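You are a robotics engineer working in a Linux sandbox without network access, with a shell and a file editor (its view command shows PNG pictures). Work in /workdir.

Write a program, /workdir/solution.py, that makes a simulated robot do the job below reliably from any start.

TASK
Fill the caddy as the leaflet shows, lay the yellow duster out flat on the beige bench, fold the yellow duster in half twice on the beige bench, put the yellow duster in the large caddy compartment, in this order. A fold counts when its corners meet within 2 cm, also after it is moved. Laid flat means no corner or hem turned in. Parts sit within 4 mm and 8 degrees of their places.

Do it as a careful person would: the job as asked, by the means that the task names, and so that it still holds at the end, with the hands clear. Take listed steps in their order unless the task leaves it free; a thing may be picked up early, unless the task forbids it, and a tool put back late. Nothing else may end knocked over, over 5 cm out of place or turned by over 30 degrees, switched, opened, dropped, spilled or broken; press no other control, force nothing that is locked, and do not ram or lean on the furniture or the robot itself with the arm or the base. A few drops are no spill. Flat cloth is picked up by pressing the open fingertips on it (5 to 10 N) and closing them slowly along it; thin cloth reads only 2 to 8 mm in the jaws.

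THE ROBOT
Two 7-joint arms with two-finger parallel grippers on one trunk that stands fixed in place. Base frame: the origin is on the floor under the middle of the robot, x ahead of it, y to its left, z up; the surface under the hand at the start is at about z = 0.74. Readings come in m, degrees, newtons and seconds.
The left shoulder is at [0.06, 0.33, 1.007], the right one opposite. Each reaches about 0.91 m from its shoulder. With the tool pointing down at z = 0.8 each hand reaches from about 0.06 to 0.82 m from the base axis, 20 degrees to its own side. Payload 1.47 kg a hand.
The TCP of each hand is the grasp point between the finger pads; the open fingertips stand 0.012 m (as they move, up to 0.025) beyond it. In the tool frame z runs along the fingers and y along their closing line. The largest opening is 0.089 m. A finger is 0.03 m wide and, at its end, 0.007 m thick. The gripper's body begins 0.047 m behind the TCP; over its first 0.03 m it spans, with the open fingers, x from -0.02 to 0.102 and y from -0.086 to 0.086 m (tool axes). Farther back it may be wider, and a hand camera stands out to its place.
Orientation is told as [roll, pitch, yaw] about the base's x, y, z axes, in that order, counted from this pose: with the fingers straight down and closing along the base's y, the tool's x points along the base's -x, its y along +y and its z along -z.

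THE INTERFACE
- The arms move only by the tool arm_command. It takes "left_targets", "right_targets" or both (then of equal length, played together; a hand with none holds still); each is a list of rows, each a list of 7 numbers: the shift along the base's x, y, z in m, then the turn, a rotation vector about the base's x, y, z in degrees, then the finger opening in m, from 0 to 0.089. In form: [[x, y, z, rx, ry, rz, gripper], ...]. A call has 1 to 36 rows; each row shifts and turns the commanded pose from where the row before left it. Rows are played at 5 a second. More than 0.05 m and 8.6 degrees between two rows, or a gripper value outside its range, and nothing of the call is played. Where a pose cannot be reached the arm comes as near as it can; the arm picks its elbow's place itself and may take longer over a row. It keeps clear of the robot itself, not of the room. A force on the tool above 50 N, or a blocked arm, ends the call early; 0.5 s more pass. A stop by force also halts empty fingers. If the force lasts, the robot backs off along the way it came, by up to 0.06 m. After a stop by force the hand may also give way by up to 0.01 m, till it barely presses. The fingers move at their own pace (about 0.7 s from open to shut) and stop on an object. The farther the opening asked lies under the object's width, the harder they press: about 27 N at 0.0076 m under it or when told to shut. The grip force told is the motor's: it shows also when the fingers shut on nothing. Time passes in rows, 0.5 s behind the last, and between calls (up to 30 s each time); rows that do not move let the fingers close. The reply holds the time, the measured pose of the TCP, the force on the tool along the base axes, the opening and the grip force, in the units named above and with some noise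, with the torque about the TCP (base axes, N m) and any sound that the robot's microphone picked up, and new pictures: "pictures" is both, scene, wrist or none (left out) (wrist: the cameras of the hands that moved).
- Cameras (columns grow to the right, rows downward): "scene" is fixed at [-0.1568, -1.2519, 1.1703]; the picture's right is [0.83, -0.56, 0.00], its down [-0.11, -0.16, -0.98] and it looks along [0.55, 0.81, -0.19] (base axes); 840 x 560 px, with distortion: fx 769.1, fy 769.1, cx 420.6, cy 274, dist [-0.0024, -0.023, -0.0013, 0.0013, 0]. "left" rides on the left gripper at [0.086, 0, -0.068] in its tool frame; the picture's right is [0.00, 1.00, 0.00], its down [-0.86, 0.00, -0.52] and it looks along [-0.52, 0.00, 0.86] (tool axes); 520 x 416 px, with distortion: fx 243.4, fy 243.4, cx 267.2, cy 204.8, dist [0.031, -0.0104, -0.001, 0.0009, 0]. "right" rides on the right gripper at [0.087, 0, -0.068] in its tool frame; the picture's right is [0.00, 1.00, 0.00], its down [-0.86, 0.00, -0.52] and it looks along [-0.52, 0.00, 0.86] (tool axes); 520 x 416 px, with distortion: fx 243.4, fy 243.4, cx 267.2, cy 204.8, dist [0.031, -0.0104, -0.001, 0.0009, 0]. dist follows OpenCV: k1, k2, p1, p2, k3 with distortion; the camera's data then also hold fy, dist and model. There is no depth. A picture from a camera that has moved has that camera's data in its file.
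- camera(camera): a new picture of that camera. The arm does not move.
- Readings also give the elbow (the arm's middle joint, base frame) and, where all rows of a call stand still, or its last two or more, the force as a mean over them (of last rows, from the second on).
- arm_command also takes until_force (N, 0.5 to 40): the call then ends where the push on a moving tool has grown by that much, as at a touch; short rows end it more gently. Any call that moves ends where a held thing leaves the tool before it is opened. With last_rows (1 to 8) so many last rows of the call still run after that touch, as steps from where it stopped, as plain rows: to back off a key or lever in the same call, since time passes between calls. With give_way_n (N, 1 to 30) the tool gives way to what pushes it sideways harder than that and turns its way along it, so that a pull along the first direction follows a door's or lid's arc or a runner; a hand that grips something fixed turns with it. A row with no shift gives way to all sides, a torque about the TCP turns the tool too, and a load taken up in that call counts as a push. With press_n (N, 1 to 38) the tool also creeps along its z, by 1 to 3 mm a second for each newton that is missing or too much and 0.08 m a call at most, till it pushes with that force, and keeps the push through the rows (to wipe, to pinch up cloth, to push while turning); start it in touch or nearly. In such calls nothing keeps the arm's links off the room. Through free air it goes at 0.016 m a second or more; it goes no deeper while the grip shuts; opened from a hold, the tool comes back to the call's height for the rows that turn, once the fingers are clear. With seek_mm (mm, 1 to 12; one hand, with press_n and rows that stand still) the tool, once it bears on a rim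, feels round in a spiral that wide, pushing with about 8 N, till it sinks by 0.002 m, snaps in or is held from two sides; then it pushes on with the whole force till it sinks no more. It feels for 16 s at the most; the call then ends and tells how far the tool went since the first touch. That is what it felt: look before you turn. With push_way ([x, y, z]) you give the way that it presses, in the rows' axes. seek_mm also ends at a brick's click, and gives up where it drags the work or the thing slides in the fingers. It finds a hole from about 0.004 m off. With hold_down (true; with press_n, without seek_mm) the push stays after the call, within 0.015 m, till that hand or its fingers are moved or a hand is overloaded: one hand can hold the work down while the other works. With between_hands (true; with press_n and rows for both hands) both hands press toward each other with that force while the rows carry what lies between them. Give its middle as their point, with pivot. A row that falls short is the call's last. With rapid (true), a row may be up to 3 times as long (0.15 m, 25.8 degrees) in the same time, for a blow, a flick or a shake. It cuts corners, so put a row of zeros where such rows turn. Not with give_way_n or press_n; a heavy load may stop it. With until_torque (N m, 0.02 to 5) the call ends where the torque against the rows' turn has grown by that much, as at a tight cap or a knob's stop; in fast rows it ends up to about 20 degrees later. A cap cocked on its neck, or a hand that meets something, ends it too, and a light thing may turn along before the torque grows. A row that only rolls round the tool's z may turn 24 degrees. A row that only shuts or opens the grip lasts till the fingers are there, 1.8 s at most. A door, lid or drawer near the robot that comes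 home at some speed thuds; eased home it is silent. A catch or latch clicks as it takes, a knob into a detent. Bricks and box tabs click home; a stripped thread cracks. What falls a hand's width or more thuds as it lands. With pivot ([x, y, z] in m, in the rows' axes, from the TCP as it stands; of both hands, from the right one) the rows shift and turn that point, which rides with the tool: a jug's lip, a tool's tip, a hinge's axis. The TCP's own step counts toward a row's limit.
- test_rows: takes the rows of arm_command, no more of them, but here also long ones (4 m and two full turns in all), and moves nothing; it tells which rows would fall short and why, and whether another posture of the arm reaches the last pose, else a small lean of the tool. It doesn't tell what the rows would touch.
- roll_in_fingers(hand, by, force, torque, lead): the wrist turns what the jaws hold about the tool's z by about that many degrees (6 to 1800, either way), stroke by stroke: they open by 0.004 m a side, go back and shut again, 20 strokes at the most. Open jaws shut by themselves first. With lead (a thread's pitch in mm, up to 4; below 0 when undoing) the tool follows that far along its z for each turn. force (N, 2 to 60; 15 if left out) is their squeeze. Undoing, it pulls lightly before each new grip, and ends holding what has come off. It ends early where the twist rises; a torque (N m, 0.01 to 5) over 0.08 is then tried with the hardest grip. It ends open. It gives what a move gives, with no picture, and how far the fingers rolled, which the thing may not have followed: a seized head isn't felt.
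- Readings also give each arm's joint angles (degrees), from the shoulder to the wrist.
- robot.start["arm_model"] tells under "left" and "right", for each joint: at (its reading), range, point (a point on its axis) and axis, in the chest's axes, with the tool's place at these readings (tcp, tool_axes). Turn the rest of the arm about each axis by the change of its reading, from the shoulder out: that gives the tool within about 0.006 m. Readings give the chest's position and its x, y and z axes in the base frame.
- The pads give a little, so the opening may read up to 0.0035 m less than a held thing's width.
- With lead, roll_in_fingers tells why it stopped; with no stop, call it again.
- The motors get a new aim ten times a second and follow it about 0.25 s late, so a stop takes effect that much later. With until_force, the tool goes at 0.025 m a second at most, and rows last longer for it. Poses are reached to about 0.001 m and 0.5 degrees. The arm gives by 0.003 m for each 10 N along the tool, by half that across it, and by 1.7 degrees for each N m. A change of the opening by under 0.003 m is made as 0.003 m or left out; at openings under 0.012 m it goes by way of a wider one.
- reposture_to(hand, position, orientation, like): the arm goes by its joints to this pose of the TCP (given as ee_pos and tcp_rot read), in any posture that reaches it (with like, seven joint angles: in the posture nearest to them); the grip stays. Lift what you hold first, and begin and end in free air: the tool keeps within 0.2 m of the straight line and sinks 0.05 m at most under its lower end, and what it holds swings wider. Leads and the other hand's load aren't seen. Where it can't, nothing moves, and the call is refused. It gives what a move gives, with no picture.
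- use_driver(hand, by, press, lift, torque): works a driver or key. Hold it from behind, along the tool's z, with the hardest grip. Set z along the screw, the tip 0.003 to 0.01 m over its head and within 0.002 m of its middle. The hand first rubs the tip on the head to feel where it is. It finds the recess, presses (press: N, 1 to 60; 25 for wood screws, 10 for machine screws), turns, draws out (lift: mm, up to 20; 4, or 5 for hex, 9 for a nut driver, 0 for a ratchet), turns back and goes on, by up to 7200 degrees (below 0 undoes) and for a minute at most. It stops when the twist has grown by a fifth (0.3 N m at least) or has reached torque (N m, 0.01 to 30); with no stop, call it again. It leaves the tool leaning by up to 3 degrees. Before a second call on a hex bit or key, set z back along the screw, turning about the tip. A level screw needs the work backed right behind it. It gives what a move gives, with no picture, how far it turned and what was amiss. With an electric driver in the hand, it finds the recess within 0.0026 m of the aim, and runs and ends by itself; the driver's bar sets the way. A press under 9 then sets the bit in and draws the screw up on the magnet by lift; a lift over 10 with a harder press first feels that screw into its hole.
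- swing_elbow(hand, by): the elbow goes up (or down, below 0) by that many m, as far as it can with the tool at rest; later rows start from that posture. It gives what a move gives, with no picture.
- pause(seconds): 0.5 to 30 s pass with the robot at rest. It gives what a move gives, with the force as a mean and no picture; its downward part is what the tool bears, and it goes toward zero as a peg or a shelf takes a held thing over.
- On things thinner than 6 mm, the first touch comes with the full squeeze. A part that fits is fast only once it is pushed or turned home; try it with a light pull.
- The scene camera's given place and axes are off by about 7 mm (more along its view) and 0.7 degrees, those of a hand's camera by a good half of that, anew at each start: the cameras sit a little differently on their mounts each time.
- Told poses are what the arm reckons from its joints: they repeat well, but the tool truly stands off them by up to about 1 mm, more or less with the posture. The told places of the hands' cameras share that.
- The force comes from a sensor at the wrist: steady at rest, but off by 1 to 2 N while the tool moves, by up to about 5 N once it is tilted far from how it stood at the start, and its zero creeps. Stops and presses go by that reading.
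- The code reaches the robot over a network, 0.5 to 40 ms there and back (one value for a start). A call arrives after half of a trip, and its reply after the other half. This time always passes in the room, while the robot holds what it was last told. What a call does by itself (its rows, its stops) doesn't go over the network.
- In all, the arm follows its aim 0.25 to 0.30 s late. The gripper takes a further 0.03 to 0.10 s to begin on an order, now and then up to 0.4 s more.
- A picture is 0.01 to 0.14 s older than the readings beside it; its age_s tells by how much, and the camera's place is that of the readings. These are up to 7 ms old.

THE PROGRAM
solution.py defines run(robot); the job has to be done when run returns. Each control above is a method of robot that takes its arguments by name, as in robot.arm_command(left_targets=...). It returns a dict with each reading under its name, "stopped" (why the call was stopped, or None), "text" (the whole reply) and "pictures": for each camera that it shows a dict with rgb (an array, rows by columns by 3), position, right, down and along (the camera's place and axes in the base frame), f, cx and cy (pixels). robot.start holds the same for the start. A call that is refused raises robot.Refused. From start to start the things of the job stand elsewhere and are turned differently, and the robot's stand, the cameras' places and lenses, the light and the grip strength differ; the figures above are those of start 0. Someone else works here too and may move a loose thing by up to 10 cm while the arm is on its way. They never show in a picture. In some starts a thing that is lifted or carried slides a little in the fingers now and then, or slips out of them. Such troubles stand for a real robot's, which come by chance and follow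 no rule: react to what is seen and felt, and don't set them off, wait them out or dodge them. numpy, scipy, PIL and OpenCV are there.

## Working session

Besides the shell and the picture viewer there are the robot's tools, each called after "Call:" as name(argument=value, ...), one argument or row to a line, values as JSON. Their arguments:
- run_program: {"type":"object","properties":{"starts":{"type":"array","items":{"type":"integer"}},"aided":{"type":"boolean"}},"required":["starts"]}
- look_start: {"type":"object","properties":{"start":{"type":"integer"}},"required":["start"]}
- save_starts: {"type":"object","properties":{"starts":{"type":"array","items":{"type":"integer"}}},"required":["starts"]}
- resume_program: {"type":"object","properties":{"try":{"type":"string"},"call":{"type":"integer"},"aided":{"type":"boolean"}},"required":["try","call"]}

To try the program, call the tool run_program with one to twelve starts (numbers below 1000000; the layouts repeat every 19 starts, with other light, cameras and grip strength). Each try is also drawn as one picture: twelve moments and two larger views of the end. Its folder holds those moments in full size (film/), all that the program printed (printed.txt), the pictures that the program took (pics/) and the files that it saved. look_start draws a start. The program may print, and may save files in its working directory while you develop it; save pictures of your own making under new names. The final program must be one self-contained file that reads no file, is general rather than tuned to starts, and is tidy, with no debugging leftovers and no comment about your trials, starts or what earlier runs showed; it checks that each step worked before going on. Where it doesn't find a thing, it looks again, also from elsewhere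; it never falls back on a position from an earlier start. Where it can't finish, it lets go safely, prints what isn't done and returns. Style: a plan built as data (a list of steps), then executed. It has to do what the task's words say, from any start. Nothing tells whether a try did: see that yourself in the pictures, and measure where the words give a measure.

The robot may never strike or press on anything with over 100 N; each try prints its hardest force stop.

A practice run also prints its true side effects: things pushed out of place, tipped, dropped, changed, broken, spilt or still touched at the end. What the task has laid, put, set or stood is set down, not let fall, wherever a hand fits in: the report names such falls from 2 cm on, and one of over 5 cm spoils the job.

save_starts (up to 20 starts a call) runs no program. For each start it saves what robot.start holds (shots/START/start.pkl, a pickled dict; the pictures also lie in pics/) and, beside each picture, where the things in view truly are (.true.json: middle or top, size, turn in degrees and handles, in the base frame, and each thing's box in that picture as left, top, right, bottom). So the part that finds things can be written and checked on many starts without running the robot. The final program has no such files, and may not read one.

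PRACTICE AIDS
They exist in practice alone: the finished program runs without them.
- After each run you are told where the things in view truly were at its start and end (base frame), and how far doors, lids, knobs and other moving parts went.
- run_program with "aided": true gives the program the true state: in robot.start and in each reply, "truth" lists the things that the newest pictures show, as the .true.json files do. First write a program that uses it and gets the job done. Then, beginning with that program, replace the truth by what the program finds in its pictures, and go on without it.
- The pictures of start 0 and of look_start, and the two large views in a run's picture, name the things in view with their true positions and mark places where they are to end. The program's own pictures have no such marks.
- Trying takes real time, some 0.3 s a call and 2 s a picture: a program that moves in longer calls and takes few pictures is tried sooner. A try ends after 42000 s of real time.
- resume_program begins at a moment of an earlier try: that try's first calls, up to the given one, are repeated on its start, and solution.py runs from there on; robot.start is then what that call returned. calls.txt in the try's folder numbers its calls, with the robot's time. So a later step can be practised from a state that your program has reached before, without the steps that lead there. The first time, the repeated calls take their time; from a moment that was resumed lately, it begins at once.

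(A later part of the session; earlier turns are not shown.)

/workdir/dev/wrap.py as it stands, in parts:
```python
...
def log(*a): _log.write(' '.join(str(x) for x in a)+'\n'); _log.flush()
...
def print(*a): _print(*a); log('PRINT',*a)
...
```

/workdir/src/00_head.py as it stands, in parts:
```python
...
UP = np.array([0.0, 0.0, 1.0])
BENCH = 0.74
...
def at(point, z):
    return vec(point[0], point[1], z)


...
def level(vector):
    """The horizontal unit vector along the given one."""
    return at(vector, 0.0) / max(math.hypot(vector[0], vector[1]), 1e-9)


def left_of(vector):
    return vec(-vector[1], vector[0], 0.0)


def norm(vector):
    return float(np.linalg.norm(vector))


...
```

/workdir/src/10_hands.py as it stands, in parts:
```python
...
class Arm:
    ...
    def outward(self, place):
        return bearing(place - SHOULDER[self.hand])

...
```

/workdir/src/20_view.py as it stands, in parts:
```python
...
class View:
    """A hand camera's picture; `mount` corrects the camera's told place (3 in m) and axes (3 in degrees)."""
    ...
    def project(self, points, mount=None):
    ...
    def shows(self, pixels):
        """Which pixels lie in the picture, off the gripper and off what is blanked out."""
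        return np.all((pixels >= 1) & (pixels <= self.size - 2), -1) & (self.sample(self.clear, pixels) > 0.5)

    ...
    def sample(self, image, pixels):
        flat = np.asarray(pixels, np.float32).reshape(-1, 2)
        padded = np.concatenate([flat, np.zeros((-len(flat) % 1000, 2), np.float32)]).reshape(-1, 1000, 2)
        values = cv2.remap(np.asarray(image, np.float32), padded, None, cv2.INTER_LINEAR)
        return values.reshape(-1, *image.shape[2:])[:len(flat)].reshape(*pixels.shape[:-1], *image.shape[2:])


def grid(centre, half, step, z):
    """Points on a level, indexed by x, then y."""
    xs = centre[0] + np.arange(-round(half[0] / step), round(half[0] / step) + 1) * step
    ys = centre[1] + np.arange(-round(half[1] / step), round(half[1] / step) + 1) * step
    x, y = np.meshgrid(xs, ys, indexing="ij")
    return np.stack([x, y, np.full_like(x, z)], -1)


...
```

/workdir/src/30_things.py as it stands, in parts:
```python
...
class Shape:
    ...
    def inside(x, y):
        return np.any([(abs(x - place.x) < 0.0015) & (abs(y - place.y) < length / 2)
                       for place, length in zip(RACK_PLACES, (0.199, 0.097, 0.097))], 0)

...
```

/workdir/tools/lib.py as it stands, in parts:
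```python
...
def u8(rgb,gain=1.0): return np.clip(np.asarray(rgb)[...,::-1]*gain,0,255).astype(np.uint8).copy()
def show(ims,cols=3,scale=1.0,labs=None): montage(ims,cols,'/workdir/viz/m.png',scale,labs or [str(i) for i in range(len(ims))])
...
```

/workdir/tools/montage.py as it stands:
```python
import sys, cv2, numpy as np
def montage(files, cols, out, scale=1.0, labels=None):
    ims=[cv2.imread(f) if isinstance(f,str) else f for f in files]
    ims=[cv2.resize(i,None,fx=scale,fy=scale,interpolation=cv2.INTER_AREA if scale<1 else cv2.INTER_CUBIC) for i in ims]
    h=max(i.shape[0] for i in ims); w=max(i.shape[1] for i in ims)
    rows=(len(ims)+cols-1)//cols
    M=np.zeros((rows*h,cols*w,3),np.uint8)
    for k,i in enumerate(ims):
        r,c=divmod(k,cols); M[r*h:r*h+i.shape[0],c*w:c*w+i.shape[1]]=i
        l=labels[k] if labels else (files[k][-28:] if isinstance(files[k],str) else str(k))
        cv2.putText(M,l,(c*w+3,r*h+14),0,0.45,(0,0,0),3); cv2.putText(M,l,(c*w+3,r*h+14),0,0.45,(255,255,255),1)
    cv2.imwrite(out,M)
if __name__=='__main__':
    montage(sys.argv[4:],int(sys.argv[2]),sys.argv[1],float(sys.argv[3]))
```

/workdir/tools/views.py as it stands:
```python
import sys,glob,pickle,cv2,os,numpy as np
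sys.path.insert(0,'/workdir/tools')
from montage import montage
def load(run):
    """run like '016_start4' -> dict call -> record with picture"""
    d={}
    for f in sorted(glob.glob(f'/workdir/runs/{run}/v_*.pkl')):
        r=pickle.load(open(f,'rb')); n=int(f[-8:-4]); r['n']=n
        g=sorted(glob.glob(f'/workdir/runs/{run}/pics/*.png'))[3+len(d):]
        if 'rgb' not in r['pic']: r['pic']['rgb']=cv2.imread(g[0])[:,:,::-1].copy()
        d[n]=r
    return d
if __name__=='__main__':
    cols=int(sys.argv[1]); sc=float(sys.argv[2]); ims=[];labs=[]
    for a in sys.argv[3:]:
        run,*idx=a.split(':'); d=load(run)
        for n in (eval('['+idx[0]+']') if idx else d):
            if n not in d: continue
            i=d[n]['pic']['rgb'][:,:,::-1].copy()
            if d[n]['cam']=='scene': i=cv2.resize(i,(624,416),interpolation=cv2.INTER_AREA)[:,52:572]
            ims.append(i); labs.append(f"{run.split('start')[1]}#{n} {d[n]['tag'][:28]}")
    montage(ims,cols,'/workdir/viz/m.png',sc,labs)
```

View /workdir/start0/pics/000_scene.png

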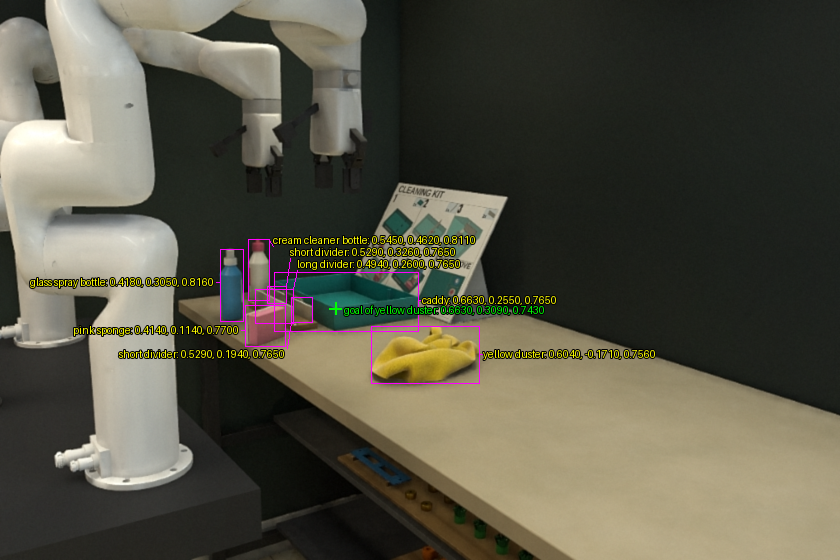

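```bash
cd /workdir && python tools/layouts.py 2>/dev/null | head -30; ls shots | tr '\n' ' '; ls runs/023_start16 runs/023_start16/film | head -80 | tr '\n' ' '; cat tools/layouts.py
```

```text
0 beige ben 0.680,-0.430,-90.0 | caddy 0.663,0.255,-90.0 | cream cle 0.545,0.462,-123.0 | glass spr 0.418,0.305,104.0 | large cad 0.663,0.309,-90.0 | long divi 0.494,0.260,-90.0 | pink spon 0.414,0.114,27.0 | short div 0.529,0.194,-90.0 | short div 0.529,0.326,-90.0 | yellow du 0.604,-0.171,
1 beige ben 0.530,-0.280,-90.0 | caddy 0.520,0.410,-90.0 | cream cle 0.355,0.600,-24.0 | glass spr 0.267,0.348,-33.0 | large cad 0.520,0.464,-90.0 | leaflet 0.734,0.410,-90.0 | long divi 0.344,0.410,-90.0 | pink spon 0.293,0.475,-78.0 | short div 0.379,0.344,-90.0 | short div 0.379,0.476,-90.0 | yellow du 0.482,-0.068,
2 beige ben 0.680,-0.230,-90.0 | caddy 0.670,0.460,-90.0 | cream cle 0.434,0.617,155.0 | glass spr 0.426,0.305,151.0 | large cad 0.670,0.514,-90.0 | long divi 0.494,0.460,-90.0 | pink spon 0.424,0.471,-117.0 | short div 0.529,0.394,-90.0 | short div 0.529,0.526,-90.0 | yellow du 0.633,0.038,
3 beige ben 0.580,-0.230,-90.0 | caddy 0.561,0.490,-89.0 | cream cle 0.339,0.668,144.0 | glass spr 0.333,0.311,-95.0 | large cad 0.560,0.544,-89.0 | leaflet 0.789,0.489,-88.0 | long divi 0.394,0.460,-90.0 | pink spon 0.331,0.466,-115.0 | short div 0.429,0.394,-90.0 | short div 0.429,0.526,-90.0 | yellow du 0.487,0.067,
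4 beige ben 0.630,-0.330,-90.0 | caddy 0.615,0.353,-89.0 | cream cle 0.391,0.382,-74.0 | glass spr 0.370,0.515,87.0 | large cad 0.614,0.407,-89.0 | leaflet 0.834,0.360,-90.0 | long divi 0.444,0.360,-90.0 | pink spon 0.375,0.137,70.0 | short div 0.479,0.294,-90.0 | short div 0.479,0.426,-90.0 | yellow du 0.549,-0.035,
5 beige ben 0.730,-0.280,-90.0 | caddy 0.708,0.440,-89.0 | cream cle 0.463,0.535,-171.0 | glass spr 0.477,0.217,55.0 | large cad 0.708,0.494,-89.0 | long divi 0.544,0.410,-90.0 | pink spon 0.485,0.324,-73.0 | short div 0.579,0.344,-90.0 | short div 0.579,0.476,-90.0 | yellow du 0.657,-0.018,
6 beige ben 0.530,-0.380,-90.0 | caddy 0.516,0.277,-91.0 | cream cle 0.266,0.286,172.0 | glass spr 0.266,0.065,151.0 | large cad 0.516,0.331,-91.0 | leaflet 0.734,0.310,-90.0 | long divi 0.344,0.310,-90.0 | pink spon 0.302,0.515,37.0 | short div 0.379,0.244,-90.0 | short div 0.379,0.376,-90.0 | yellow du 0.484,-0.109,
7 beige ben 0.680,-0.330,-90.0 | caddy 0.650,0.412,-89.0 | cream cle 0.429,0.312,-50.0 | glass spr 0.388,0.132,117.0 | large cad 0.649,0.466,-89.0 | long divi 0.494,0.360,-90.0 | pink spon 0.425,0.469,-73.0 | short div 0.529,0.294,-90.0 | short div 0.529,0.426,-90.0 | yellow du 0.572,-0.124,
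8 beige ben 0.730,-0.280,-90.0 | caddy 0.720,0.410,-90.0 | cream cle 0.464,0.323,174.0 | glass spr 0.494,0.250,73.0 | large cad 0.720,0.464,-90.0 | long divi 0.544,0.410,-90.0 | pink spon 0.468,0.408,-100.0 | short div 0.579,0.344,-90.0 | short div 0.579,0.476,-90.0 | yellow du 0.698,0.001,
9 beige ben 0.580,-0.330,-90.0 | caddy 0.562,0.346,-89.0 | cream cle 0.401,0.561,145.0 | glass spr 0.318,0.144,154.0 | large cad 0.561,0.400,-89.0 | leaflet 0.784,0.344,-91.0 | long divi 0.394,0.360,-90.0 | pink spon 0.344,0.295,-81.0 | short div 0.429,0.294,-90.0 | short div 0.429,0.426,-90.0 | yellow du 0.504,-0.068,
10 beige ben 0.730,-0.280,-90.0 | caddy 0.712,0.426,-92.0 | cream cle 0.522,0.608,111.0 | glass spr 0.473,0.320,35.0 | large cad 0.714,0.480,-92.0 | long divi 0.544,0.410,-90.0 | pink spon 0.476,0.415,-88.0 | short div 0.579,0.344,-90.0 | short div 0.579,0.476,-90.0 | yellow du 0.682,-0.030,
11 beige ben 0.630,-0.280,-90.0 | caddy 0.620,0.410,-90.0 | cream cle 0.448,0.591,69.0 | glass spr 0.387,0.310,-43.0 | large cad 0.620,0.464,-90.0 | leaflet 0.834,0.410,-90.0 | long divi 0.444,0.410,-90.0 | pink spon 0.396,0.421,-100.0 | short div 0.479,0.344,-90.0 | short div 0.479,0.476,-90.0 | yellow du 0.525,-0.057,
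12 beige ben 0.680,-0.330,-90.0 | caddy 0.670,0.360,-90.0 | cream cle 0.420,0.539,-168.0 | glass spr 0.592,0.572,-27.0 | large cad 0.670,0.414,-90.0 | long divi 0.494,0.360,-90.0 | pink spon 0.424,0.184,-71.0 | short div 0.529,0.294,-90.0 | short div 0.529,0.426,-90.0 | yellow du 0.630,-0.079,
13 beige ben 0.580,-0.230,-90.0 | caddy 0.570,0.460,-90.0 | cream cle 0.338,0.617,-140.0 | glass spr 0.332,0.344,164.0 | large cad 0.570,0.514,-90.0 | leaflet 0.790,0.447,-90.0 | long divi 0.394,0.460,-90.0 | pink spon 0.333,0.425,161.0 | short div 0.429,0.394,-90.0 | short div 0.429,0.526,-90.0 | yellow du 0.463,0.045,
14 beige ben 0.530,-0.230,-90.0 | caddy 0.520,0.460,-90.0 | cream cle 0.338,0.665,-159.0 | glass spr 0.273,0.223,-165.0 | large cad 0.520,0.514,-90.0 | leaflet 0.734,0.460,-90.0 | long divi 0.344,0.460,-90.0 | pink spon 0.282,0.423,104.0 | short div 0.379,0.394,-90.0 | short div 0.379,0.526,-90.0 | yellow du 0.482,0.011,
15 beige ben 0.630,-0.280,-90.0 | caddy 0.620,0.410,-90.0 | cream cle 0.452,0.600,1.0 | glass spr 0.393,0.277,11.0 | large cad 0.620,0.464,-90.0 | long divi 0.444,0.410,-90.0 | pink spon 0.375,0.453,114.0 | short div 0.479,0.344,-90.0 | short div 0.479,0.476,-90.0 | yellow du 0.498,-0.036,
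16 beige ben 0.530,-0.180,-90.0 | caddy 0.520,0.510,-90.0 | cream cle 0.278,0.668,-139.0 | glass spr 0.271,0.252,86.0 | large cad 0.520,0.564,-90.0 | leaflet 0.734,0.510,-90.0 | long divi 0.344,0.510,-90.0 | pink spon 0.374,0.703,97.0 | short div 0.379,0.444,-90.0 | short div 0.379,0.576,-90.0 | yellow du 0.469,0.072,
17 beige ben 0.530,-0.330,-90.0 | caddy 0.513,0.381,-91.0 | cream cle 0.282,0.455,11.0 | glass spr 0.290,0.200,93.0 | large cad 0.514,0.435,-91.0 | leaflet 0.736,0.365,-90.0 | long divi 0.344,0.360,-90.0 | pink spon 0.294,0.306,-90.0 | short div 0.379,0.294,-90.0 | short div 0.379,0.426,-90.0 | yellow du 0.421,-0.046,
18 beige ben 0.680,-0.330,-90.0 | caddy 0.660,0.400,-88.0 | cream cle 0.502,0.583,12.0 | glass spr 0.420,0.340,-147.0 | large cad 0.658,0.454,-88.0 | long divi 0.494,0.360,-90.0 | pink spon 0.426,0.461,109.0 | short div 0.529,0.294,-90.0 | short div 0.529,0.426,-90.0 | yellow du 0.647,-0.094,
0 1 10 11 12 13 14 15 16 17 18 2 3 4 5 6 7 8 9 runs/023_start16: calls.txt film film.png log.txt pics printed.txt solution.py v_0006.pkl v_0009.pkl v_0012.pkl v_0015.pkl v_0018.pkl v_0021.pkl v_0031.pkl v_0043.pkl v_0046.pkl v_0049.pkl v_0052.pkl v_0062.pkl v_0073.pkl v_0076.pkl v_0079.pkl v_0082.pkl v_0092.pkl v_0103.pkl v_0106.pkl v_0109.pkl v_0112.pkl v_0123.pkl v_0126.pkl v_0129.pkl v_0132.pkl v_0135.pkl v_0138.pkl  runs/023_start16/film: 00_0s.png 01_14s.png 02_32s.png 03_44s.png 04_62s.png 05_73s.png 06_91s.png 07_105s.png 08_125s.png 09_144s.png 10_178s.png 11_196s.png import json,glob,numpy as np
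def things(s):
    T={}
    for c in ('scene','left','right'):
        j=json.load(open(f'/workdir/shots/{s}/pics/000_{c}.true.json'))
        k=0
        for t in j['things']:
            n=t['name']
            key=n
            if n=='short divider':
                p=t.get('centre',t.get('top'))
                key=n+'%.2f'%p[1]
            T[key]=t
    return T
if __name__=='__main__':
    for s in range(19):
        T=things(s)
        print(s,' | '.join(f"{n[:9]} {t.get('centre',t.get('top'))[0]:.3f},{t.get('centre',t.get('top'))[1]:.3f},{t.get('yaw','')}" for n,t in sorted(T.items())))
```

```bash
cd /workdir && cat > /tmp/c1.py <<'E'
exec(open('/workdir/tools/lib.py').read())
ims=[]
for s in range(19):
    d=pickle.load(open(f'shots/{s}/start.pkl','rb'))
    t=[v for k,v in layout(s).items() if k=='yellow duster'][0]
    c=t.get('centre',t.get('top'))
    best=None
    for cam in ('right','left'):
        p=d['pictures'][cam]
        if 'rgb' not in p: p['rgb']=cv2.imread(f'shots/{s}/pics/000_{cam}.png')[:,:,::-1].copy()
        v=View(p,np.zeros(6),[])
        g=grid(c,(0.17,0.17),0.0012,0.75)[::-1,::-1]
        im=v.sample(v.rgb,v.project(g))
        sc=(im[...,0]-im[...,2]>70).sum()
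        if best is None or sc>best[0]: best=(sc,im)
    ims.append(u8(best[1]))
    print(s,t)
show(ims,5,1.0)
E
python /tmp/c1.py | cut -c1-330
```

```text
0 {'name': 'yellow duster', 'centre': [0.604, -0.171, 0.756], 'corners': [[0.476, -0.207, 0.752], [0.569, -0.261, 0.742], [0.719, -0.166, 0.741], [0.604, -0.07, 0.745]], 'top_z': 0.788, 'own_corners': [[0.657, -0.091, 0.742], [0.719, -0.166, 0.741], [0.494, -0.203, 0.741], [0.604, -0.07, 0.745]], 'lies_open': 0.33, 'box': [194, 
1 {'name': 'yellow duster', 'centre': [0.482, -0.068, 0.754], 'corners': [[0.347, -0.067, 0.741], [0.425, -0.22, 0.741], [0.602, -0.037, 0.76], [0.517, 0.028, 0.757]], 'top_z': 0.792, 'own_corners': [[0.515, 0.018, 0.741], [0.594, -0.031, 0.745], [0.425, -0.22, 0.741], [0.361, 0.004, 0.741]], 'lies_open': 0.4, 'box': [99, 95, 25
2 {'name': 'yellow duster', 'centre': [0.633, 0.038, 0.753], 'corners': [[0.499, -0.047, 0.745], [0.699, -0.019, 0.753], [0.723, 0.101, 0.744], [0.529, 0.117, 0.745]], 'top_z': 0.789, 'own_corners': [[0.687, 0.105, 0.741], [0.752, 0.04, 0.741], [0.507, 0.006, 0.741], [0.592, 0.151, 0.741]], 'lies_open': 0.39, 'box': [228, 153, 3
3 {'name': 'yellow duster', 'centre': [0.487, 0.067, 0.755], 'corners': [[0.349, 0.022, 0.759], [0.497, -0.016, 0.746], [0.578, 0.123, 0.741], [0.434, 0.191, 0.741]], 'top_z': 0.793, 'own_corners': [[0.545, 0.135, 0.741], [0.602, 0.048, 0.741], [0.378, 0.067, 0.741], [0.434, 0.191, 0.741]], 'lies_open': 0.37, 'box': [235, 92, 35
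4 {'name': 'yellow duster', 'centre': [0.549, -0.035, 0.756], 'corners': [[0.418, -0.104, 0.744], [0.668, -0.038, 0.741], [0.631, 0.035, 0.741], [0.49, 0.057, 0.741]], 'top_z': 0.798, 'own_corners': [[0.595, 0.041, 0.746], [0.668, -0.038, 0.741], [0.437, -0.073, 0.742], [0.49, 0.057, 0.741]], 'lies_open': 0.34, 'box': [216, 100,
5 {'name': 'yellow duster', 'centre': [0.657, -0.018, 0.756], 'corners': [[0.511, -0.053, 0.76], [0.706, -0.095, 0.758], [0.764, 0.016, 0.741], [0.589, 0.095, 0.746]], 'top_z': 0.792, 'own_corners': [[0.739, 0.042, 0.741], [0.768, -0.059, 0.741], [0.52, -0.044, 0.741], [0.643, 0.101, 0.741]], 'lies_open': 0.4, 'box': [256, 185, 
6 {'name': 'yellow duster', 'centre': [0.484, -0.109, 0.755], 'corners': [[0.349, -0.154, 0.758], [0.473, -0.198, 0.757], [0.6, -0.123, 0.748], [0.429, 0.029, 0.741]], 'top_z': 0.794, 'own_corners': [[0.541, -0.049, 0.743], [0.599, -0.139, 0.741], [0.389, -0.112, 0.741], [0.429, 0.029, 0.741]], 'lies_open': 0.41, 'box': [155, 30
7 {'name': 'yellow duster', 'centre': [0.572, -0.124, 0.754], 'corners': [[0.455, -0.066, 0.741], [0.463, -0.241, 0.741], [0.694, -0.11, 0.754], [0.636, -0.026, 0.758]], 'top_z': 0.797, 'own_corners': [[0.629, -0.032, 0.742], [0.684, -0.114, 0.741], [0.457, -0.185, 0.741], [0.489, -0.023, 0.741]], 'lies_open': 0.42, 'box': [133,
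8 {'name': 'yellow duster', 'centre': [0.698, 0.001, 0.756], 'corners': [[0.565, -0.01, 0.773], [0.572, -0.047, 0.741], [0.807, -0.021, 0.751], [0.759, 0.071, 0.757]], 'top_z': 0.792, 'own_corners': [[0.752, 0.065, 0.741], [0.795, -0.027, 0.741], [0.556, -0.037, 0.741], [0.717, 0.089, 0.741]], 'lies_open': 0.32, 'box': [226, 196
9 {'name': 'yellow duster', 'centre': [0.504, -0.068, 0.756], 'corners': [[0.407, 0.01, 0.761], [0.421, -0.147, 0.744], [0.619, -0.115, 0.741], [0.594, -0.014, 0.748]], 'top_z': 0.792, 'own_corners': [[0.578, -0.021, 0.741], [0.619, -0.115, 0.741], [0.399, -0.081, 0.741], [0.487, 0.032, 0.741]], 'lies_open': 0.36, 'box': [204, 1
10 {'name': 'yellow duster', 'centre': [0.682, -0.03, 0.755], 'corners': [[0.543, -0.084, 0.741], [0.803, -0.065, 0.741], [0.788, 0.015, 0.741], [0.642, 0.094, 0.741]], 'top_z': 0.792, 'own_corners': [[0.761, 0.038, 0.741], [0.803, -0.065, 0.741], [0.58, -0.041, 0.741], [0.642, 0.094, 0.741]], 'lies_open': 0.4, 'box': [195, 177,
11 {'name': 'yellow duster', 'centre': [0.525, -0.057, 0.757], 'corners': [[0.403, -0.137, 0.741], [0.586, -0.11, 0.759], [0.631, -0.017, 0.75], [0.469, 0.055, 0.741]], 'top_z': 0.792, 'own_corners': [[0.58, 0.013, 0.742], [0.641, -0.051, 0.743], [0.409, -0.121, 0.741], [0.492, 0.028, 0.752]], 'lies_open': 0.37, 'box': [148, 67,
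12 {'name': 'yellow duster', 'centre': [0.63, -0.079, 0.755], 'corners': [[0.509, -0.023, 0.749], [0.522, -0.175, 0.741], [0.755, -0.11, 0.741], [0.741, -0.023, 0.75]], 'top_z': 0.788, 'own_corners': [[0.724, -0.023, 0.741], [0.755, -0.11, 0.741], [0.509, -0.161, 0.741], [0.584, 0.029, 0.741]], 'lies_open': 0.39, 'box': [206, 17
13 {'name': 'yellow duster', 'centre': [0.463, 0.045, 0.755], 'corners': [[0.322, -0.02, 0.741], [0.581, 0.005, 0.741], [0.561, 0.101, 0.758], [0.383, 0.138, 0.741]], 'top_z': 0.799, 'own_corners': [[0.538, 0.106, 0.746], [0.581, 0.005, 0.741], [0.338, 0.015, 0.741], [0.434, 0.155, 0.741]], 'lies_open': 0.39, 'box': [210, -5, 35
14 {'name': 'yellow duster', 'centre': [0.482, 0.011, 0.755], 'corners': [[0.363, 0.084, 0.756], [0.362, -0.095, 0.744], [0.596, -0.023, 0.756], [0.442, 0.159, 0.741]], 'top_z': 0.791, 'own_corners': [[0.55, 0.06, 0.743], [0.588, -0.023, 0.741], [0.362, -0.095, 0.744], [0.442, 0.159, 0.741]], 'lies_open': 0.44, 'box': [152, 30, 
15 {'name': 'yellow duster', 'centre': [0.498, -0.036, 0.755], 'corners': [[0.377, 0.026, 0.759], [0.406, -0.166, 0.741], [0.612, -0.047, 0.741], [0.433, 0.078, 0.741]], 'top_z': 0.805, 'own_corners': [[0.552, 0.029, 0.745], [0.612, -0.047, 0.741], [0.406, -0.166, 0.741], [0.433, 0.078, 0.741]], 'lies_open': 0.38, 'box': [130, 4
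16 {'name': 'yellow duster', 'centre': [0.469, 0.072, 0.756], 'corners': [[0.338, 0.001, 0.742], [0.591, 0.053, 0.741], [0.559, 0.14, 0.742], [0.363, 0.135, 0.756]], 'top_z': 0.789, 'own_corners': [[0.544, 0.152, 0.741], [0.591, 0.053, 0.741], [0.354, 0.055, 0.743], [0.44, 0.182, 0.741]], 'lies_open': 0.38, 'box': [215, 15, 358,
17 {'name': 'yellow duster', 'centre': [0.421, -0.046, 0.754], 'corners': [[0.294, -0.12, 0.741], [0.531, -0.067, 0.748], [0.519, 0.003, 0.749], [0.348, 0.083, 0.741]], 'top_z': 0.791, 'own_corners': [[0.487, 0.004, 0.741], [0.531, -0.067, 0.748], [0.316, -0.07, 0.741], [0.348, 0.083, 0.741]], 'lies_open': 0.41, 'box': [155, -11
18 {'name': 'yellow duster', 'centre': [0.647, -0.094, 0.753], 'corners': [[0.507, -0.111, 0.759], [0.658, -0.173, 0.751], [0.747, -0.052, 0.741], [0.622, 0.025, 0.743]], 'top_z': 0.789, 'own_corners': [[0.719, -0.029, 0.741], [0.767, -0.117, 0.741], [0.55, -0.074, 0.741], [0.622, 0.025, 0.743]], 'lies_open': 0.37, 'box': [183, 
```

View /workdir/viz/m.png

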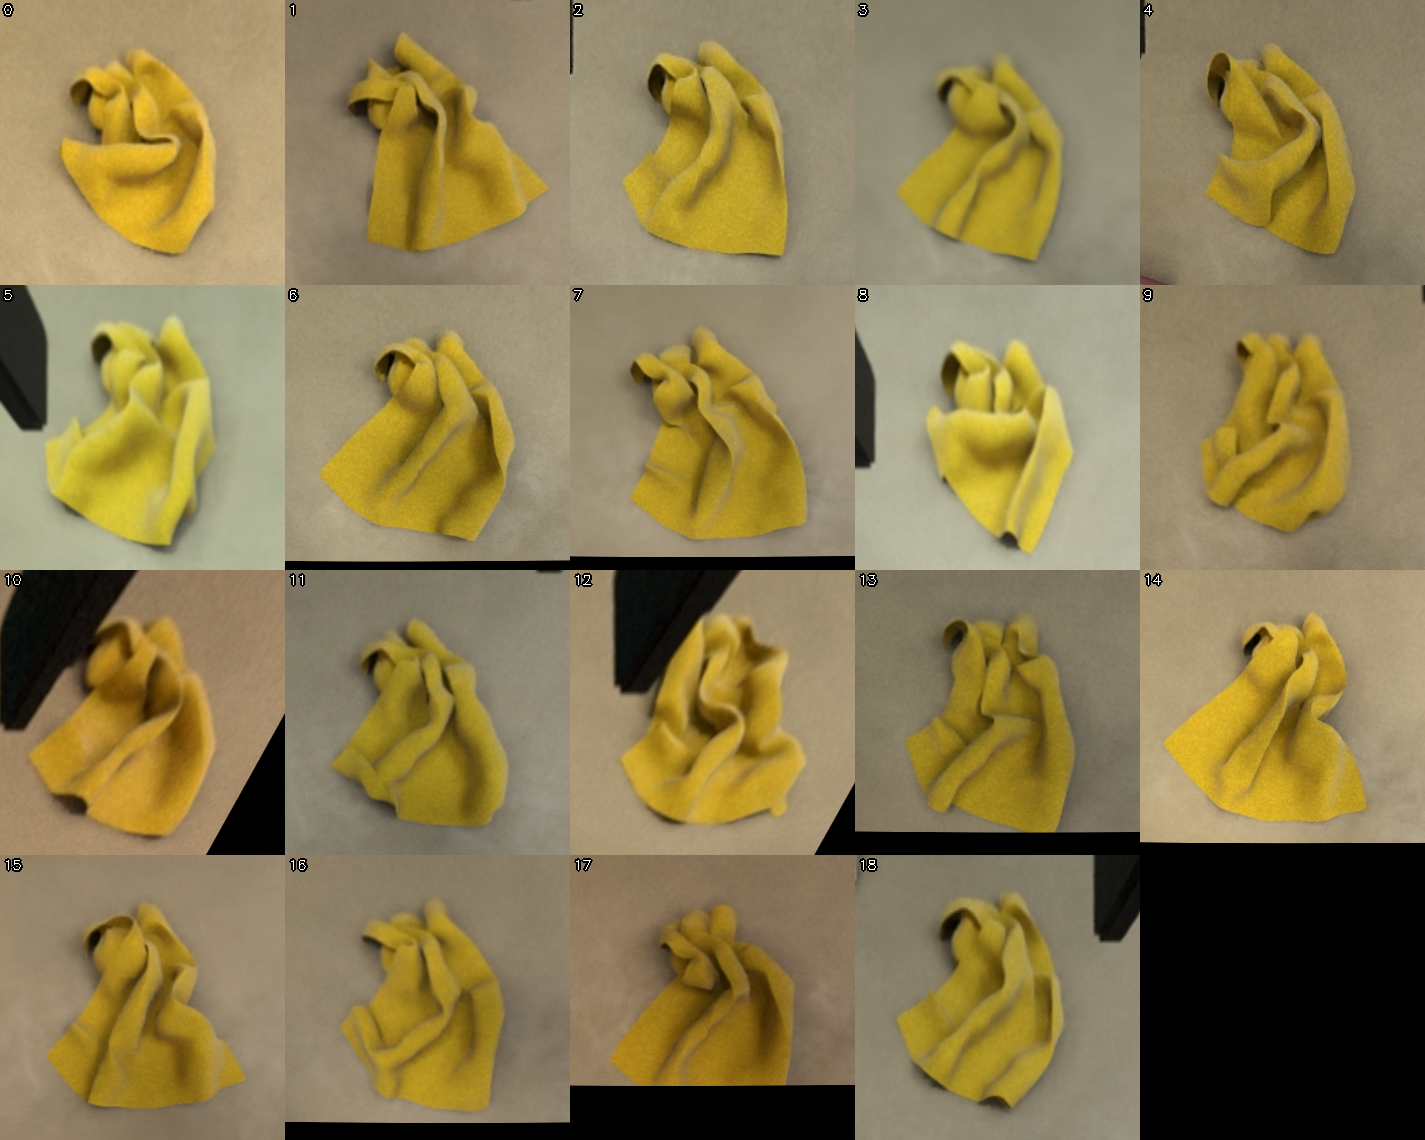

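```bash
cd /workdir && cat > /tmp/c2.py <<'E'
exec(open('/workdir/tools/lib.py').read())
for s in range(19):
    d=pickle.load(open(f'shots/{s}/start.pkl','rb'))
    t=layout(s)['yellow duster']; c=t['centre']
    out=[]
    for cam in ('right','left'):
        p=d['pictures'][cam]
        if 'rgb' not in p: p['rgb']=cv2.imread(f'shots/{s}/pics/000_{cam}.png')[:,:,::-1].copy()
        v=View(p,np.zeros(6),[])
        g=grid(c,(0.17,0.17),0.002,0.75); px=v.project(g); ok=v.shows(px)
        im=v.sample(v.smooth,px)[ok]; im=im[im.mean(1)>50]
        r=im[:,2]/(im[:,:2].mean(1)+5)
        b=np.percentile(r,70); cl=r[r<b*0.75]
        if len(cl)>100: out.append(f"bench {b:.2f} cloth/bench {np.round(np.percentile(cl,[5,50,90])/b,2)} r/g {np.median((im[:,0]/im[:,1])[r<b*.6]):.2f}")
    print(s,*out,sep=' | ')
E
python /tmp/c2.py; which gcc cc g++; grep -h "open" runs/012_start1/log.txt runs/013_start1/log.txt runs/014_start1/log.txt runs/015_start1/log.txt | cut -c1-220; grep -h "pinch\|gaps" runs/01[2-5]_start1/log.txt | cut -c1-200
```

```text
0 | bench 0.68 cloth/bench [0.23 0.3  0.53] r/g 1.27 | bench 0.71 cloth/bench [0.18 0.39 0.59] r/g 1.22
1 | bench 0.74 cloth/bench [0.22 0.29 0.53] r/g 1.23
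2 | bench 0.77 cloth/bench [0.26 0.31 0.52] r/g 1.18 | bench 0.76 cloth/bench [0.2  0.4  0.58] r/g 1.16
3 | bench 0.80 cloth/bench [0.26 0.3  0.54] r/g 1.15 | bench 0.77 cloth/bench [0.22 0.35 0.53] r/g 1.16
4 | bench 0.73 cloth/bench [0.22 0.31 0.54] r/g 1.22 | bench 0.71 cloth/bench [0.21 0.4  0.65] r/g 1.29
5 | bench 0.81 cloth/bench [0.25 0.37 0.59] r/g 1.09 | bench 0.74 cloth/bench [0.2  0.39 0.61] r/g 1.21
6 | bench 0.75 cloth/bench [0.21 0.28 0.51] r/g 1.20 | bench 0.76 cloth/bench [0.23 0.35 0.52] r/g 1.19
7 | bench 0.76 cloth/bench [0.22 0.28 0.53] r/g 1.21
8 | bench 0.84 cloth/bench [0.24 0.37 0.59] r/g 1.11 | bench 0.74 cloth/bench [0.14 0.39 0.59] r/g 1.24
9 | bench 0.72 cloth/bench [0.23 0.32 0.52] r/g 1.23 | bench 0.72 cloth/bench [0.27 0.51 0.69] r/g 1.22
10 | bench 0.73 cloth/bench [0.22 0.34 0.58] r/g 1.22 | bench 0.67 cloth/bench [0.11 0.36 0.53] r/g 1.33
11 | bench 0.81 cloth/bench [0.22 0.29 0.52] r/g 1.17 | bench 0.72 cloth/bench [0.23 0.32 0.58] r/g 1.27
12 | bench 0.74 cloth/bench [0.23 0.33 0.56] r/g 1.20 | bench 0.71 cloth/bench [0.18 0.35 0.55] r/g 1.24
13 | bench 0.75 cloth/bench [0.22 0.29 0.49] r/g 1.20 | bench 0.82 cloth/bench [0.23 0.28 0.46] r/g 1.09
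14 | bench 0.71 cloth/bench [0.23 0.28 0.49] r/g 1.23 | bench 0.70 cloth/bench [0.23 0.38 0.46] r/g 1.22
15 | bench 0.73 cloth/bench [0.21 0.28 0.53] r/g 1.26 | bench 0.73 cloth/bench [0.2  0.33 0.52] r/g 1.26
16 | bench 0.75 cloth/bench [0.24 0.3  0.5 ] r/g 1.23 | bench 0.77 cloth/bench [0.19 0.32 0.52] r/g 1.15
17 | bench 0.68 cloth/bench [0.17 0.25 0.48] r/g 1.33
18 | bench 0.79 cloth/bench [0.22 0.33 0.55] r/g 1.17 | bench 0.78 cloth/bench [0.31 0.46 0.66] r/g 1.15
  shot 1 right  open 1.0 top 0.759 [[0.331, 0.07, 0.741], [0.62, 0.068, 0.742], [0.634, -0.235, 0.743], [0.331, -0.231, 0.742]]
  shot 3 left  open 0.09 top 0.915 [[0.373, 0.072, 0.763], [0.375, 0.071, 0.764], [0.393, -0.236, 0.762], [0.38, -0.23, 0.762]]
  shot 4 right  open 0.51 top 0.757 [[0.434, 0.069, 0.743], [0.435, 0.065, 0.741], [0.441, -0.238, 0.741], [0.436, -0.231, 0.743]]
  shot 6 right  open 0.45 top 0.77 [[0.438, 0.049, 0.743], [0.439, 0.046, 0.741], [0.444, -0.219, 0.741], [0.439, -0.212, 0.743]]
  shot 7 right  open 0.07 top 0.916 [[0.433, -0.075, 0.768], [0.446, -0.071, 0.76], [0.439, -0.09, 0.759], [0.438, -0.098, 0.766]]
  shot 8 scene  open 0.07 top 0.916 [[0.433, -0.075, 0.768], [0.446, -0.07, 0.76], [0.439, -0.09, 0.759], [0.438, -0.097, 0.766]]
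  shot 9 right  open 0.26 top 0.76 [[0.436, -0.138, 0.744], [0.443, -0.137, 0.743], [0.438, -0.139, 0.742], [0.435, -0.158, 0.741]]
  shot 1 right  open 0.26 top 0.77 [[0.43, -0.138, 0.747], [0.443, -0.131, 0.746], [0.436, -0.135, 0.744], [0.434, -0.149, 0.741]]
  shot 2 right  open 0.26 top 0.763 [[0.43, -0.138, 0.747], [0.443, -0.13, 0.746], [0.436, -0.134, 0.744], [0.434, -0.149, 0.741]]
  shot 4 right  open 0.24 top 0.776 [[0.429, -0.165, 0.746], [0.44, -0.151, 0.747], [0.434, -0.155, 0.743], [0.432, -0.17, 0.741]]
  shot 5 right  open 0.1 top 0.916 [[0.437, -0.065, 0.786], [0.453, -0.055, 0.755], [0.452, -0.077, 0.753], [0.462, -0.089, 0.76]]
  shot 6 scene  open 0.1 top 0.916 [[0.437, -0.065, 0.786], [0.453, -0.055, 0.755], [0.452, -0.077, 0.753], [0.462, -0.09, 0.76]]
  shot 7 right  open 0.25 top 0.78 [[0.431, -0.096, 0.741], [0.46, -0.069, 0.743], [0.451, -0.077, 0.741], [0.457, -0.111, 0.741]]
  shot 8 right  open 0.28 top 0.766 [[0.431, -0.096, 0.741], [0.46, -0.068, 0.743], [0.451, -0.076, 0.741], [0.457, -0.11, 0.741]]
  shot 1 right  open 0.51 top 0.757 [[0.434, 0.069, 0.743], [0.435, 0.065, 0.741], [0.441, -0.238, 0.741], [0.436, -0.231, 0.743]]
  shot 2 scene  open 0.45 top 0.761 [[0.441, 0.05, 0.743], [0.441, 0.047, 0.741], [0.441, -0.218, 0.741], [0.438, -0.211, 0.744]]
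  shot 3 right  open 0.07 top 0.914 [[0.437, -0.024, 0.762], [0.44, -0.025, 0.761], [0.435, -0.045, 0.759], [0.436, -0.049, 0.765]]
  shot 5 right  open 0.19 top 0.765 [[0.437, -0.045, 0.742], [0.439, -0.055, 0.742], [0.438, -0.06, 0.742], [0.438, -0.078, 0.741]]
  shot 1 left ribback open 0.4 top 0.792 [[0.515, 0.018, 0.741], [0.594, -0.031, 0.745], [0.425, -0.22, 0.741], [0.361, 0.004, 0.741]]
[120.7 53s] pinch l:[0.4778 0.0502 0.7657] F[ 0.1 -0.7  6.4] w0.0028 g4.5 r:[ 0.4829 -0.2144  0.7666] F[0.  0.  7.3] w0.0048 g2.9 
   gaps [0.005, 0.307, 0.303, 0.3, 0.296, 0.009]
[143.9 103s] pinch r:[ 0.5101 -0.0818  0.7668] F[0.2 0.9 7.5] w0.0048 g20.4 
   gaps [0.007, 0.003, 0.005, 0.02, 0.023, 0.019]
   gaps [0.015, 0.007, 0.008, 0.013, 0.021, 0.014]
   gaps [0.015, 0.008, 0.008, 0.013, 0.022, 0.015]
[168.8 45s] pinch r:[ 0.5113 -0.2652  0.7687] F[ 0.2 -0.5  7.1] w0.0125 g18.0 
   gaps [0.018, 0.012, 0.008, 0.008, 0.021, 0.015]
   gaps [0.036, 0.038, 0.022, 0.044, 0.036, 0.018]
   gaps [0.04, 0.028, 0.012, 0.03, 0.042, 0.035]
   gaps [0.04, 0.028, 0.012, 0.03, 0.042, 0.035]
[151.6 26s] pinch l:[ 0.5657 -0.0825  0.7662] F[0.5 0.6 6.8] w0.0052 g21.0 r:[ 0.4564 -0.0821  0.7677] F[-0.9  0.9  6.8] w0.0064 g11.4 
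   gaps [0.01, 0.015, 0.005, 0.033, 0.023, 0.018]which: no gcc in (/usr/local/sbin:/usr/local/bin:/usr/sbin:/usr/bin:/sbin:/bin)
which: no cc in (/usr/local/sbin:/usr/local/bin:/usr/sbin:/usr/bin:/sbin:/bin)
which: no g++ in (/usr/local/sbin:/usr/local/bin:/usr/sbin:/usr/bin:/sbin:/bin)
```

```bash
cd /workdir && cat > src/70_sheet.py <<'E'


# ---------------------------------------------------------------- seeing the duster

SIDE = 0.3
STRIDE = 0.002


def yellowness(view, bare):
    """For each pixel, from 0 on the bench to 1 on the duster; `bare` are points that mostly lie on bare bench."""
    warm, blue = view.smooth[..., :2].mean(2), view.smooth[..., 2]
    pixels = view.project(bare)
    tints = view.sample(blue / (warm + 1), pixels)[view.shows(pixels) & (view.sample(warm, pixels) > 50)]
    tints = tints[(tints > 0.55) & (tints < 1.0)]
    expected = warm * (np.median(tints) if len(tints) else 0.75)
    return np.clip((expected - blue) / (expected + 10) / 0.6, 0, 1)


def line_through(points):
    """The middle of the points, their line's direction from first to last, and how far they stray from it."""
    middle = points.mean(0)
    _, spreads, axes = np.linalg.svd(points - middle, full_matrices=False)
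    return middle, axes[0] * np.sign(axes[0] @ (points[-1] - points[0])), spreads[1] / math.sqrt(len(points))


def crossing(first, second):
    (start, along, _), (other, other_along, _) = first, second
    return start + along * (left_of(other_along) @ (other - start)) / (left_of(other_along) @ along)


@dataclass
class Spot:
    """A place on the outline to take the duster by, and how much it looks like a true corner."""
    index: int
    point: np.ndarray
    before: np.ndarray
    after: np.ndarray
    merit: float = 0.0


class Sheet:
    """The duster's outline, anticlockwise, with how far from flat on the bench each point of it is."""

    def __init__(self, views, centre, z=BENCH + 0.001):
        self.points = grid(centre, (0.32, 0.36), 0.001, z)
        shares, shades = [], []
        for view in views:
            pixels = view.project(self.points)
            shown = np.where(view.shows(pixels), 1.0, np.nan)
            shares.append(shown * view.sample(yellowness(view, self.points[::10, ::10]), pixels))
            shades.append(shown * view.sample(np.log(view.light + 5), pixels))
        least, most = (np.nan_to_num(pick.reduce(shares)) for pick in (np.fmin, np.fmax))
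        labels, _ = ndimage.label(ndimage.binary_opening(least > 0.5, iterations=2))
        sizes = np.bincount(labels.ravel(), minlength=2)[1:]
        self.area = sizes.max() * 1e-6
        if self.area < 0.004:
            return
        self.inside = ndimage.binary_fill_holes(ndimage.binary_dilation(labels == 1 + sizes.argmax(), iterations=4)
                                                & (least > 0.5))
        self.area, self.centre = self.inside.sum() * 1e-6, self.points[self.inside].mean(0)
        self.trace()
        self.whole = bool(np.isfinite(self.beside(np.fmin.reduce(shares), [0.004])).all())
        self.raised = np.clip(self.beside(most - least, np.arange(-0.002, 0.02, 0.001)), 0, 1).sum(1) * 0.001
        self.shades = np.array([self.beside(shade, np.arange(-0.03, 0.041, 0.002)) for shade in shades])

    def trace(self):
        contours, _ = cv2.findContours(self.inside.astype(np.uint8), cv2.RETR_EXTERNAL, cv2.CHAIN_APPROX_NONE)
        cells = max(contours, key=len)[:, 0]
        ring = ndimage.gaussian_filter1d(self.points[cells[:, 1], cells[:, 0]], 1.5, axis=0, mode="wrap")
        ring = np.concatenate([ring, ring[:1]])
        run = np.concatenate([[0], np.cumsum(np.linalg.norm(np.diff(ring, axis=0), axis=1))])
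        self.outline = np.column_stack([np.interp(np.arange(0, run[-1], STRIDE), run, axis) for axis in ring.T])
        along = np.roll(self.outline, -3, 0) - np.roll(self.outline, 3, 0)
        self.outward = np.cross(along, UP) / np.maximum(np.linalg.norm(along, axis=1, keepdims=True), 1e-9)

    def beside(self, image, offsets):
        """A map's values at those distances outside each point of the outline."""
        spots = self.outline[:, None] + self.outward[:, None] * np.asarray(offsets)[:, None]
        cells = (spots - self.points[0, 0])[..., :2] / 0.001
        return ndimage.map_coordinates(image, np.moveaxis(cells, -1, 0), order=1, cval=np.nan)

    def stretch(self, start, end):
        """The indices of the outline from one to the other."""
        return np.arange(start, start + (end - start) % len(self.outline) + 1) % len(self.outline)

    def spots(self):
        """The outline's corners, and points at even steps between them."""
        ring, arm = self.outline, round(0.024 / STRIDE)
        back, ahead = (np.roll(ring, side * arm, 0) - ring for side in (1, -1))
        angles = np.degrees(np.arctan2(np.cross(ahead, back)[:, 2], (ahead * back).sum(1))) % 360
        sharp = (angles == ndimage.minimum_filter1d(angles, 2 * arm, mode="wrap")) & (angles < 135)
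        spots = [Spot(k, ring[k], level(back[k]), level(ahead[k])) for k in range(0, len(ring), arm) if angles[k] < 200]
        for k in np.flatnonzero(sharp):
            sides = self.stretch(k - 18, k - 3), self.stretch(k + 3, k + 18)
            before, after = (line_through(ring[side]) for side in sides)
            angle = math.degrees(math.acos(np.clip(-before[1] @ after[1], -1, 1)))
            point = crossing(before, after) if 30 < angle < 150 else ring[k]
            blunt = norm(point - ring[k])
            raised = float(np.nanmean(self.raised[self.stretch(k - 15, k + 15)]))
            merit = 1 / (1 + ((angle - 90) / 18) ** 2 + (blunt / 0.006) ** 2 + (raised / 0.005) ** 2
                         + ((before[2] + after[2]) / 0.0015) ** 2)
            spots.append(Spot(int(k), point if blunt < 0.005 else ring[k], -before[1], after[1], merit))
            spots[-1].dev = (angle, blunt, raised, before[2] + after[2])
        return spots

    def corners(self):
        """The corners, anticlockwise, of the four straight sides that fit the outline, and its worst stray."""
        rough = cv2.boxPoints(cv2.minAreaRect(np.float32(self.outline[:, :2] * 1000))) / 1000
        ends = sorted(int(np.argmin(np.linalg.norm(self.outline[:, :2] - corner, axis=1))) for corner in rough)
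        sides = [self.outline[self.stretch(start, end)] for start, end in zip(ends, np.roll(ends, -1))]
        if min(map(len, sides)) < 20:
            return np.array([at(corner, BENCH) for corner in rough]), 1.0
        lines = [line_through(side[3:-3]) for side in sides]
        corners = np.array([crossing(lines[k - 1], lines[k]) for k in range(4)])
        strays = [np.abs((side - middle) @ left_of(along)).max() for side, (middle, along, _) in zip(sides, lines)]
        return corners, max(*strays, *np.linalg.norm(corners - self.outline[ends], axis=1) / 2)
E
cat > /tmp/c3.py <<'E'
exec(open('/workdir/tools/lib.py').read())
import time
def draw(sh,views,truth=None,half=0.2,step=0.0013):
    g=grid(sh.centre,(half,half),step,0.741)[::-1,::-1]
    v=views[0]; im=u8(v.sample(v.rgb,v.project(g)))
    P=lambda p:(int(round((g[0,0,1]-p[1])/step)),int(round((g[0,0,0]-p[0])/step)))
    for p,r in zip(sh.outline,sh.raised): cv2.circle(im,P(p),0,(255,0,0) if r<0.003 else (0,255,0) if r<0.006 else (0,0,255),-1)
    for s in sh.spots():
        if s.merit: cv2.circle(im,P(s.point),3,(0,0,0),1); cv2.putText(im,f"{s.merit:.2f}",P(s.point),0,0.4,(0,0,0),1)
    for c in truth if truth is not None else []: cv2.drawMarker(im,P(c),(255,0,255),cv2.MARKER_CROSS,9)
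    return im
if __name__=='__main__':
  ims=[]
  for s in (0,1,2,3,4,6,7,9,11,14,15,18):
    d=pickle.load(open(f'shots/{s}/start.pkl','rb')); t=layout(s)['yellow duster']
    p=d['pictures']['right']
    if 'rgb' not in p: p['rgb']=cv2.imread(f'shots/{s}/pics/000_right.png')[:,:,::-1].copy()
    v=View(p,np.zeros(6),[]); t0=time.time()
    sh=Sheet([v],t['centre']); print(s,round(sh.area/0.09,2),t['lies_open'],sh.whole,round(time.time()-t0,2),sh.corners()[1])
    ims.append(draw(sh,[v],t['own_corners'],0.17))
  show(ims,4)
E
python /tmp/c3.py
```

```text
0 0.36 0.33 True 0.1 0.03613852724821935
1 0.41 0.4 True 0.07 0.039633793729430294
2 0.42 0.39 True 0.08 0.02038997282461158
3 0.36 0.37 True 0.07 0.024378411851887424
4 0.36 0.34 True 0.07 0.020291839569215854
6 0.43 0.41 True 0.07 0.0202299098697568
7 0.43 0.42 True 0.07 0.025919986232681345
9 0.35 0.36 True 0.07 0.02382520039645929
11 0.38 0.37 True 0.07 0.028708177992895767
14 0.44 0.44 True 0.07 0.037420422826183936
15 0.4 0.38 True 0.07 0.045572830303202624
18 0.39 0.37 True 0.07 0.023843645046020368
```

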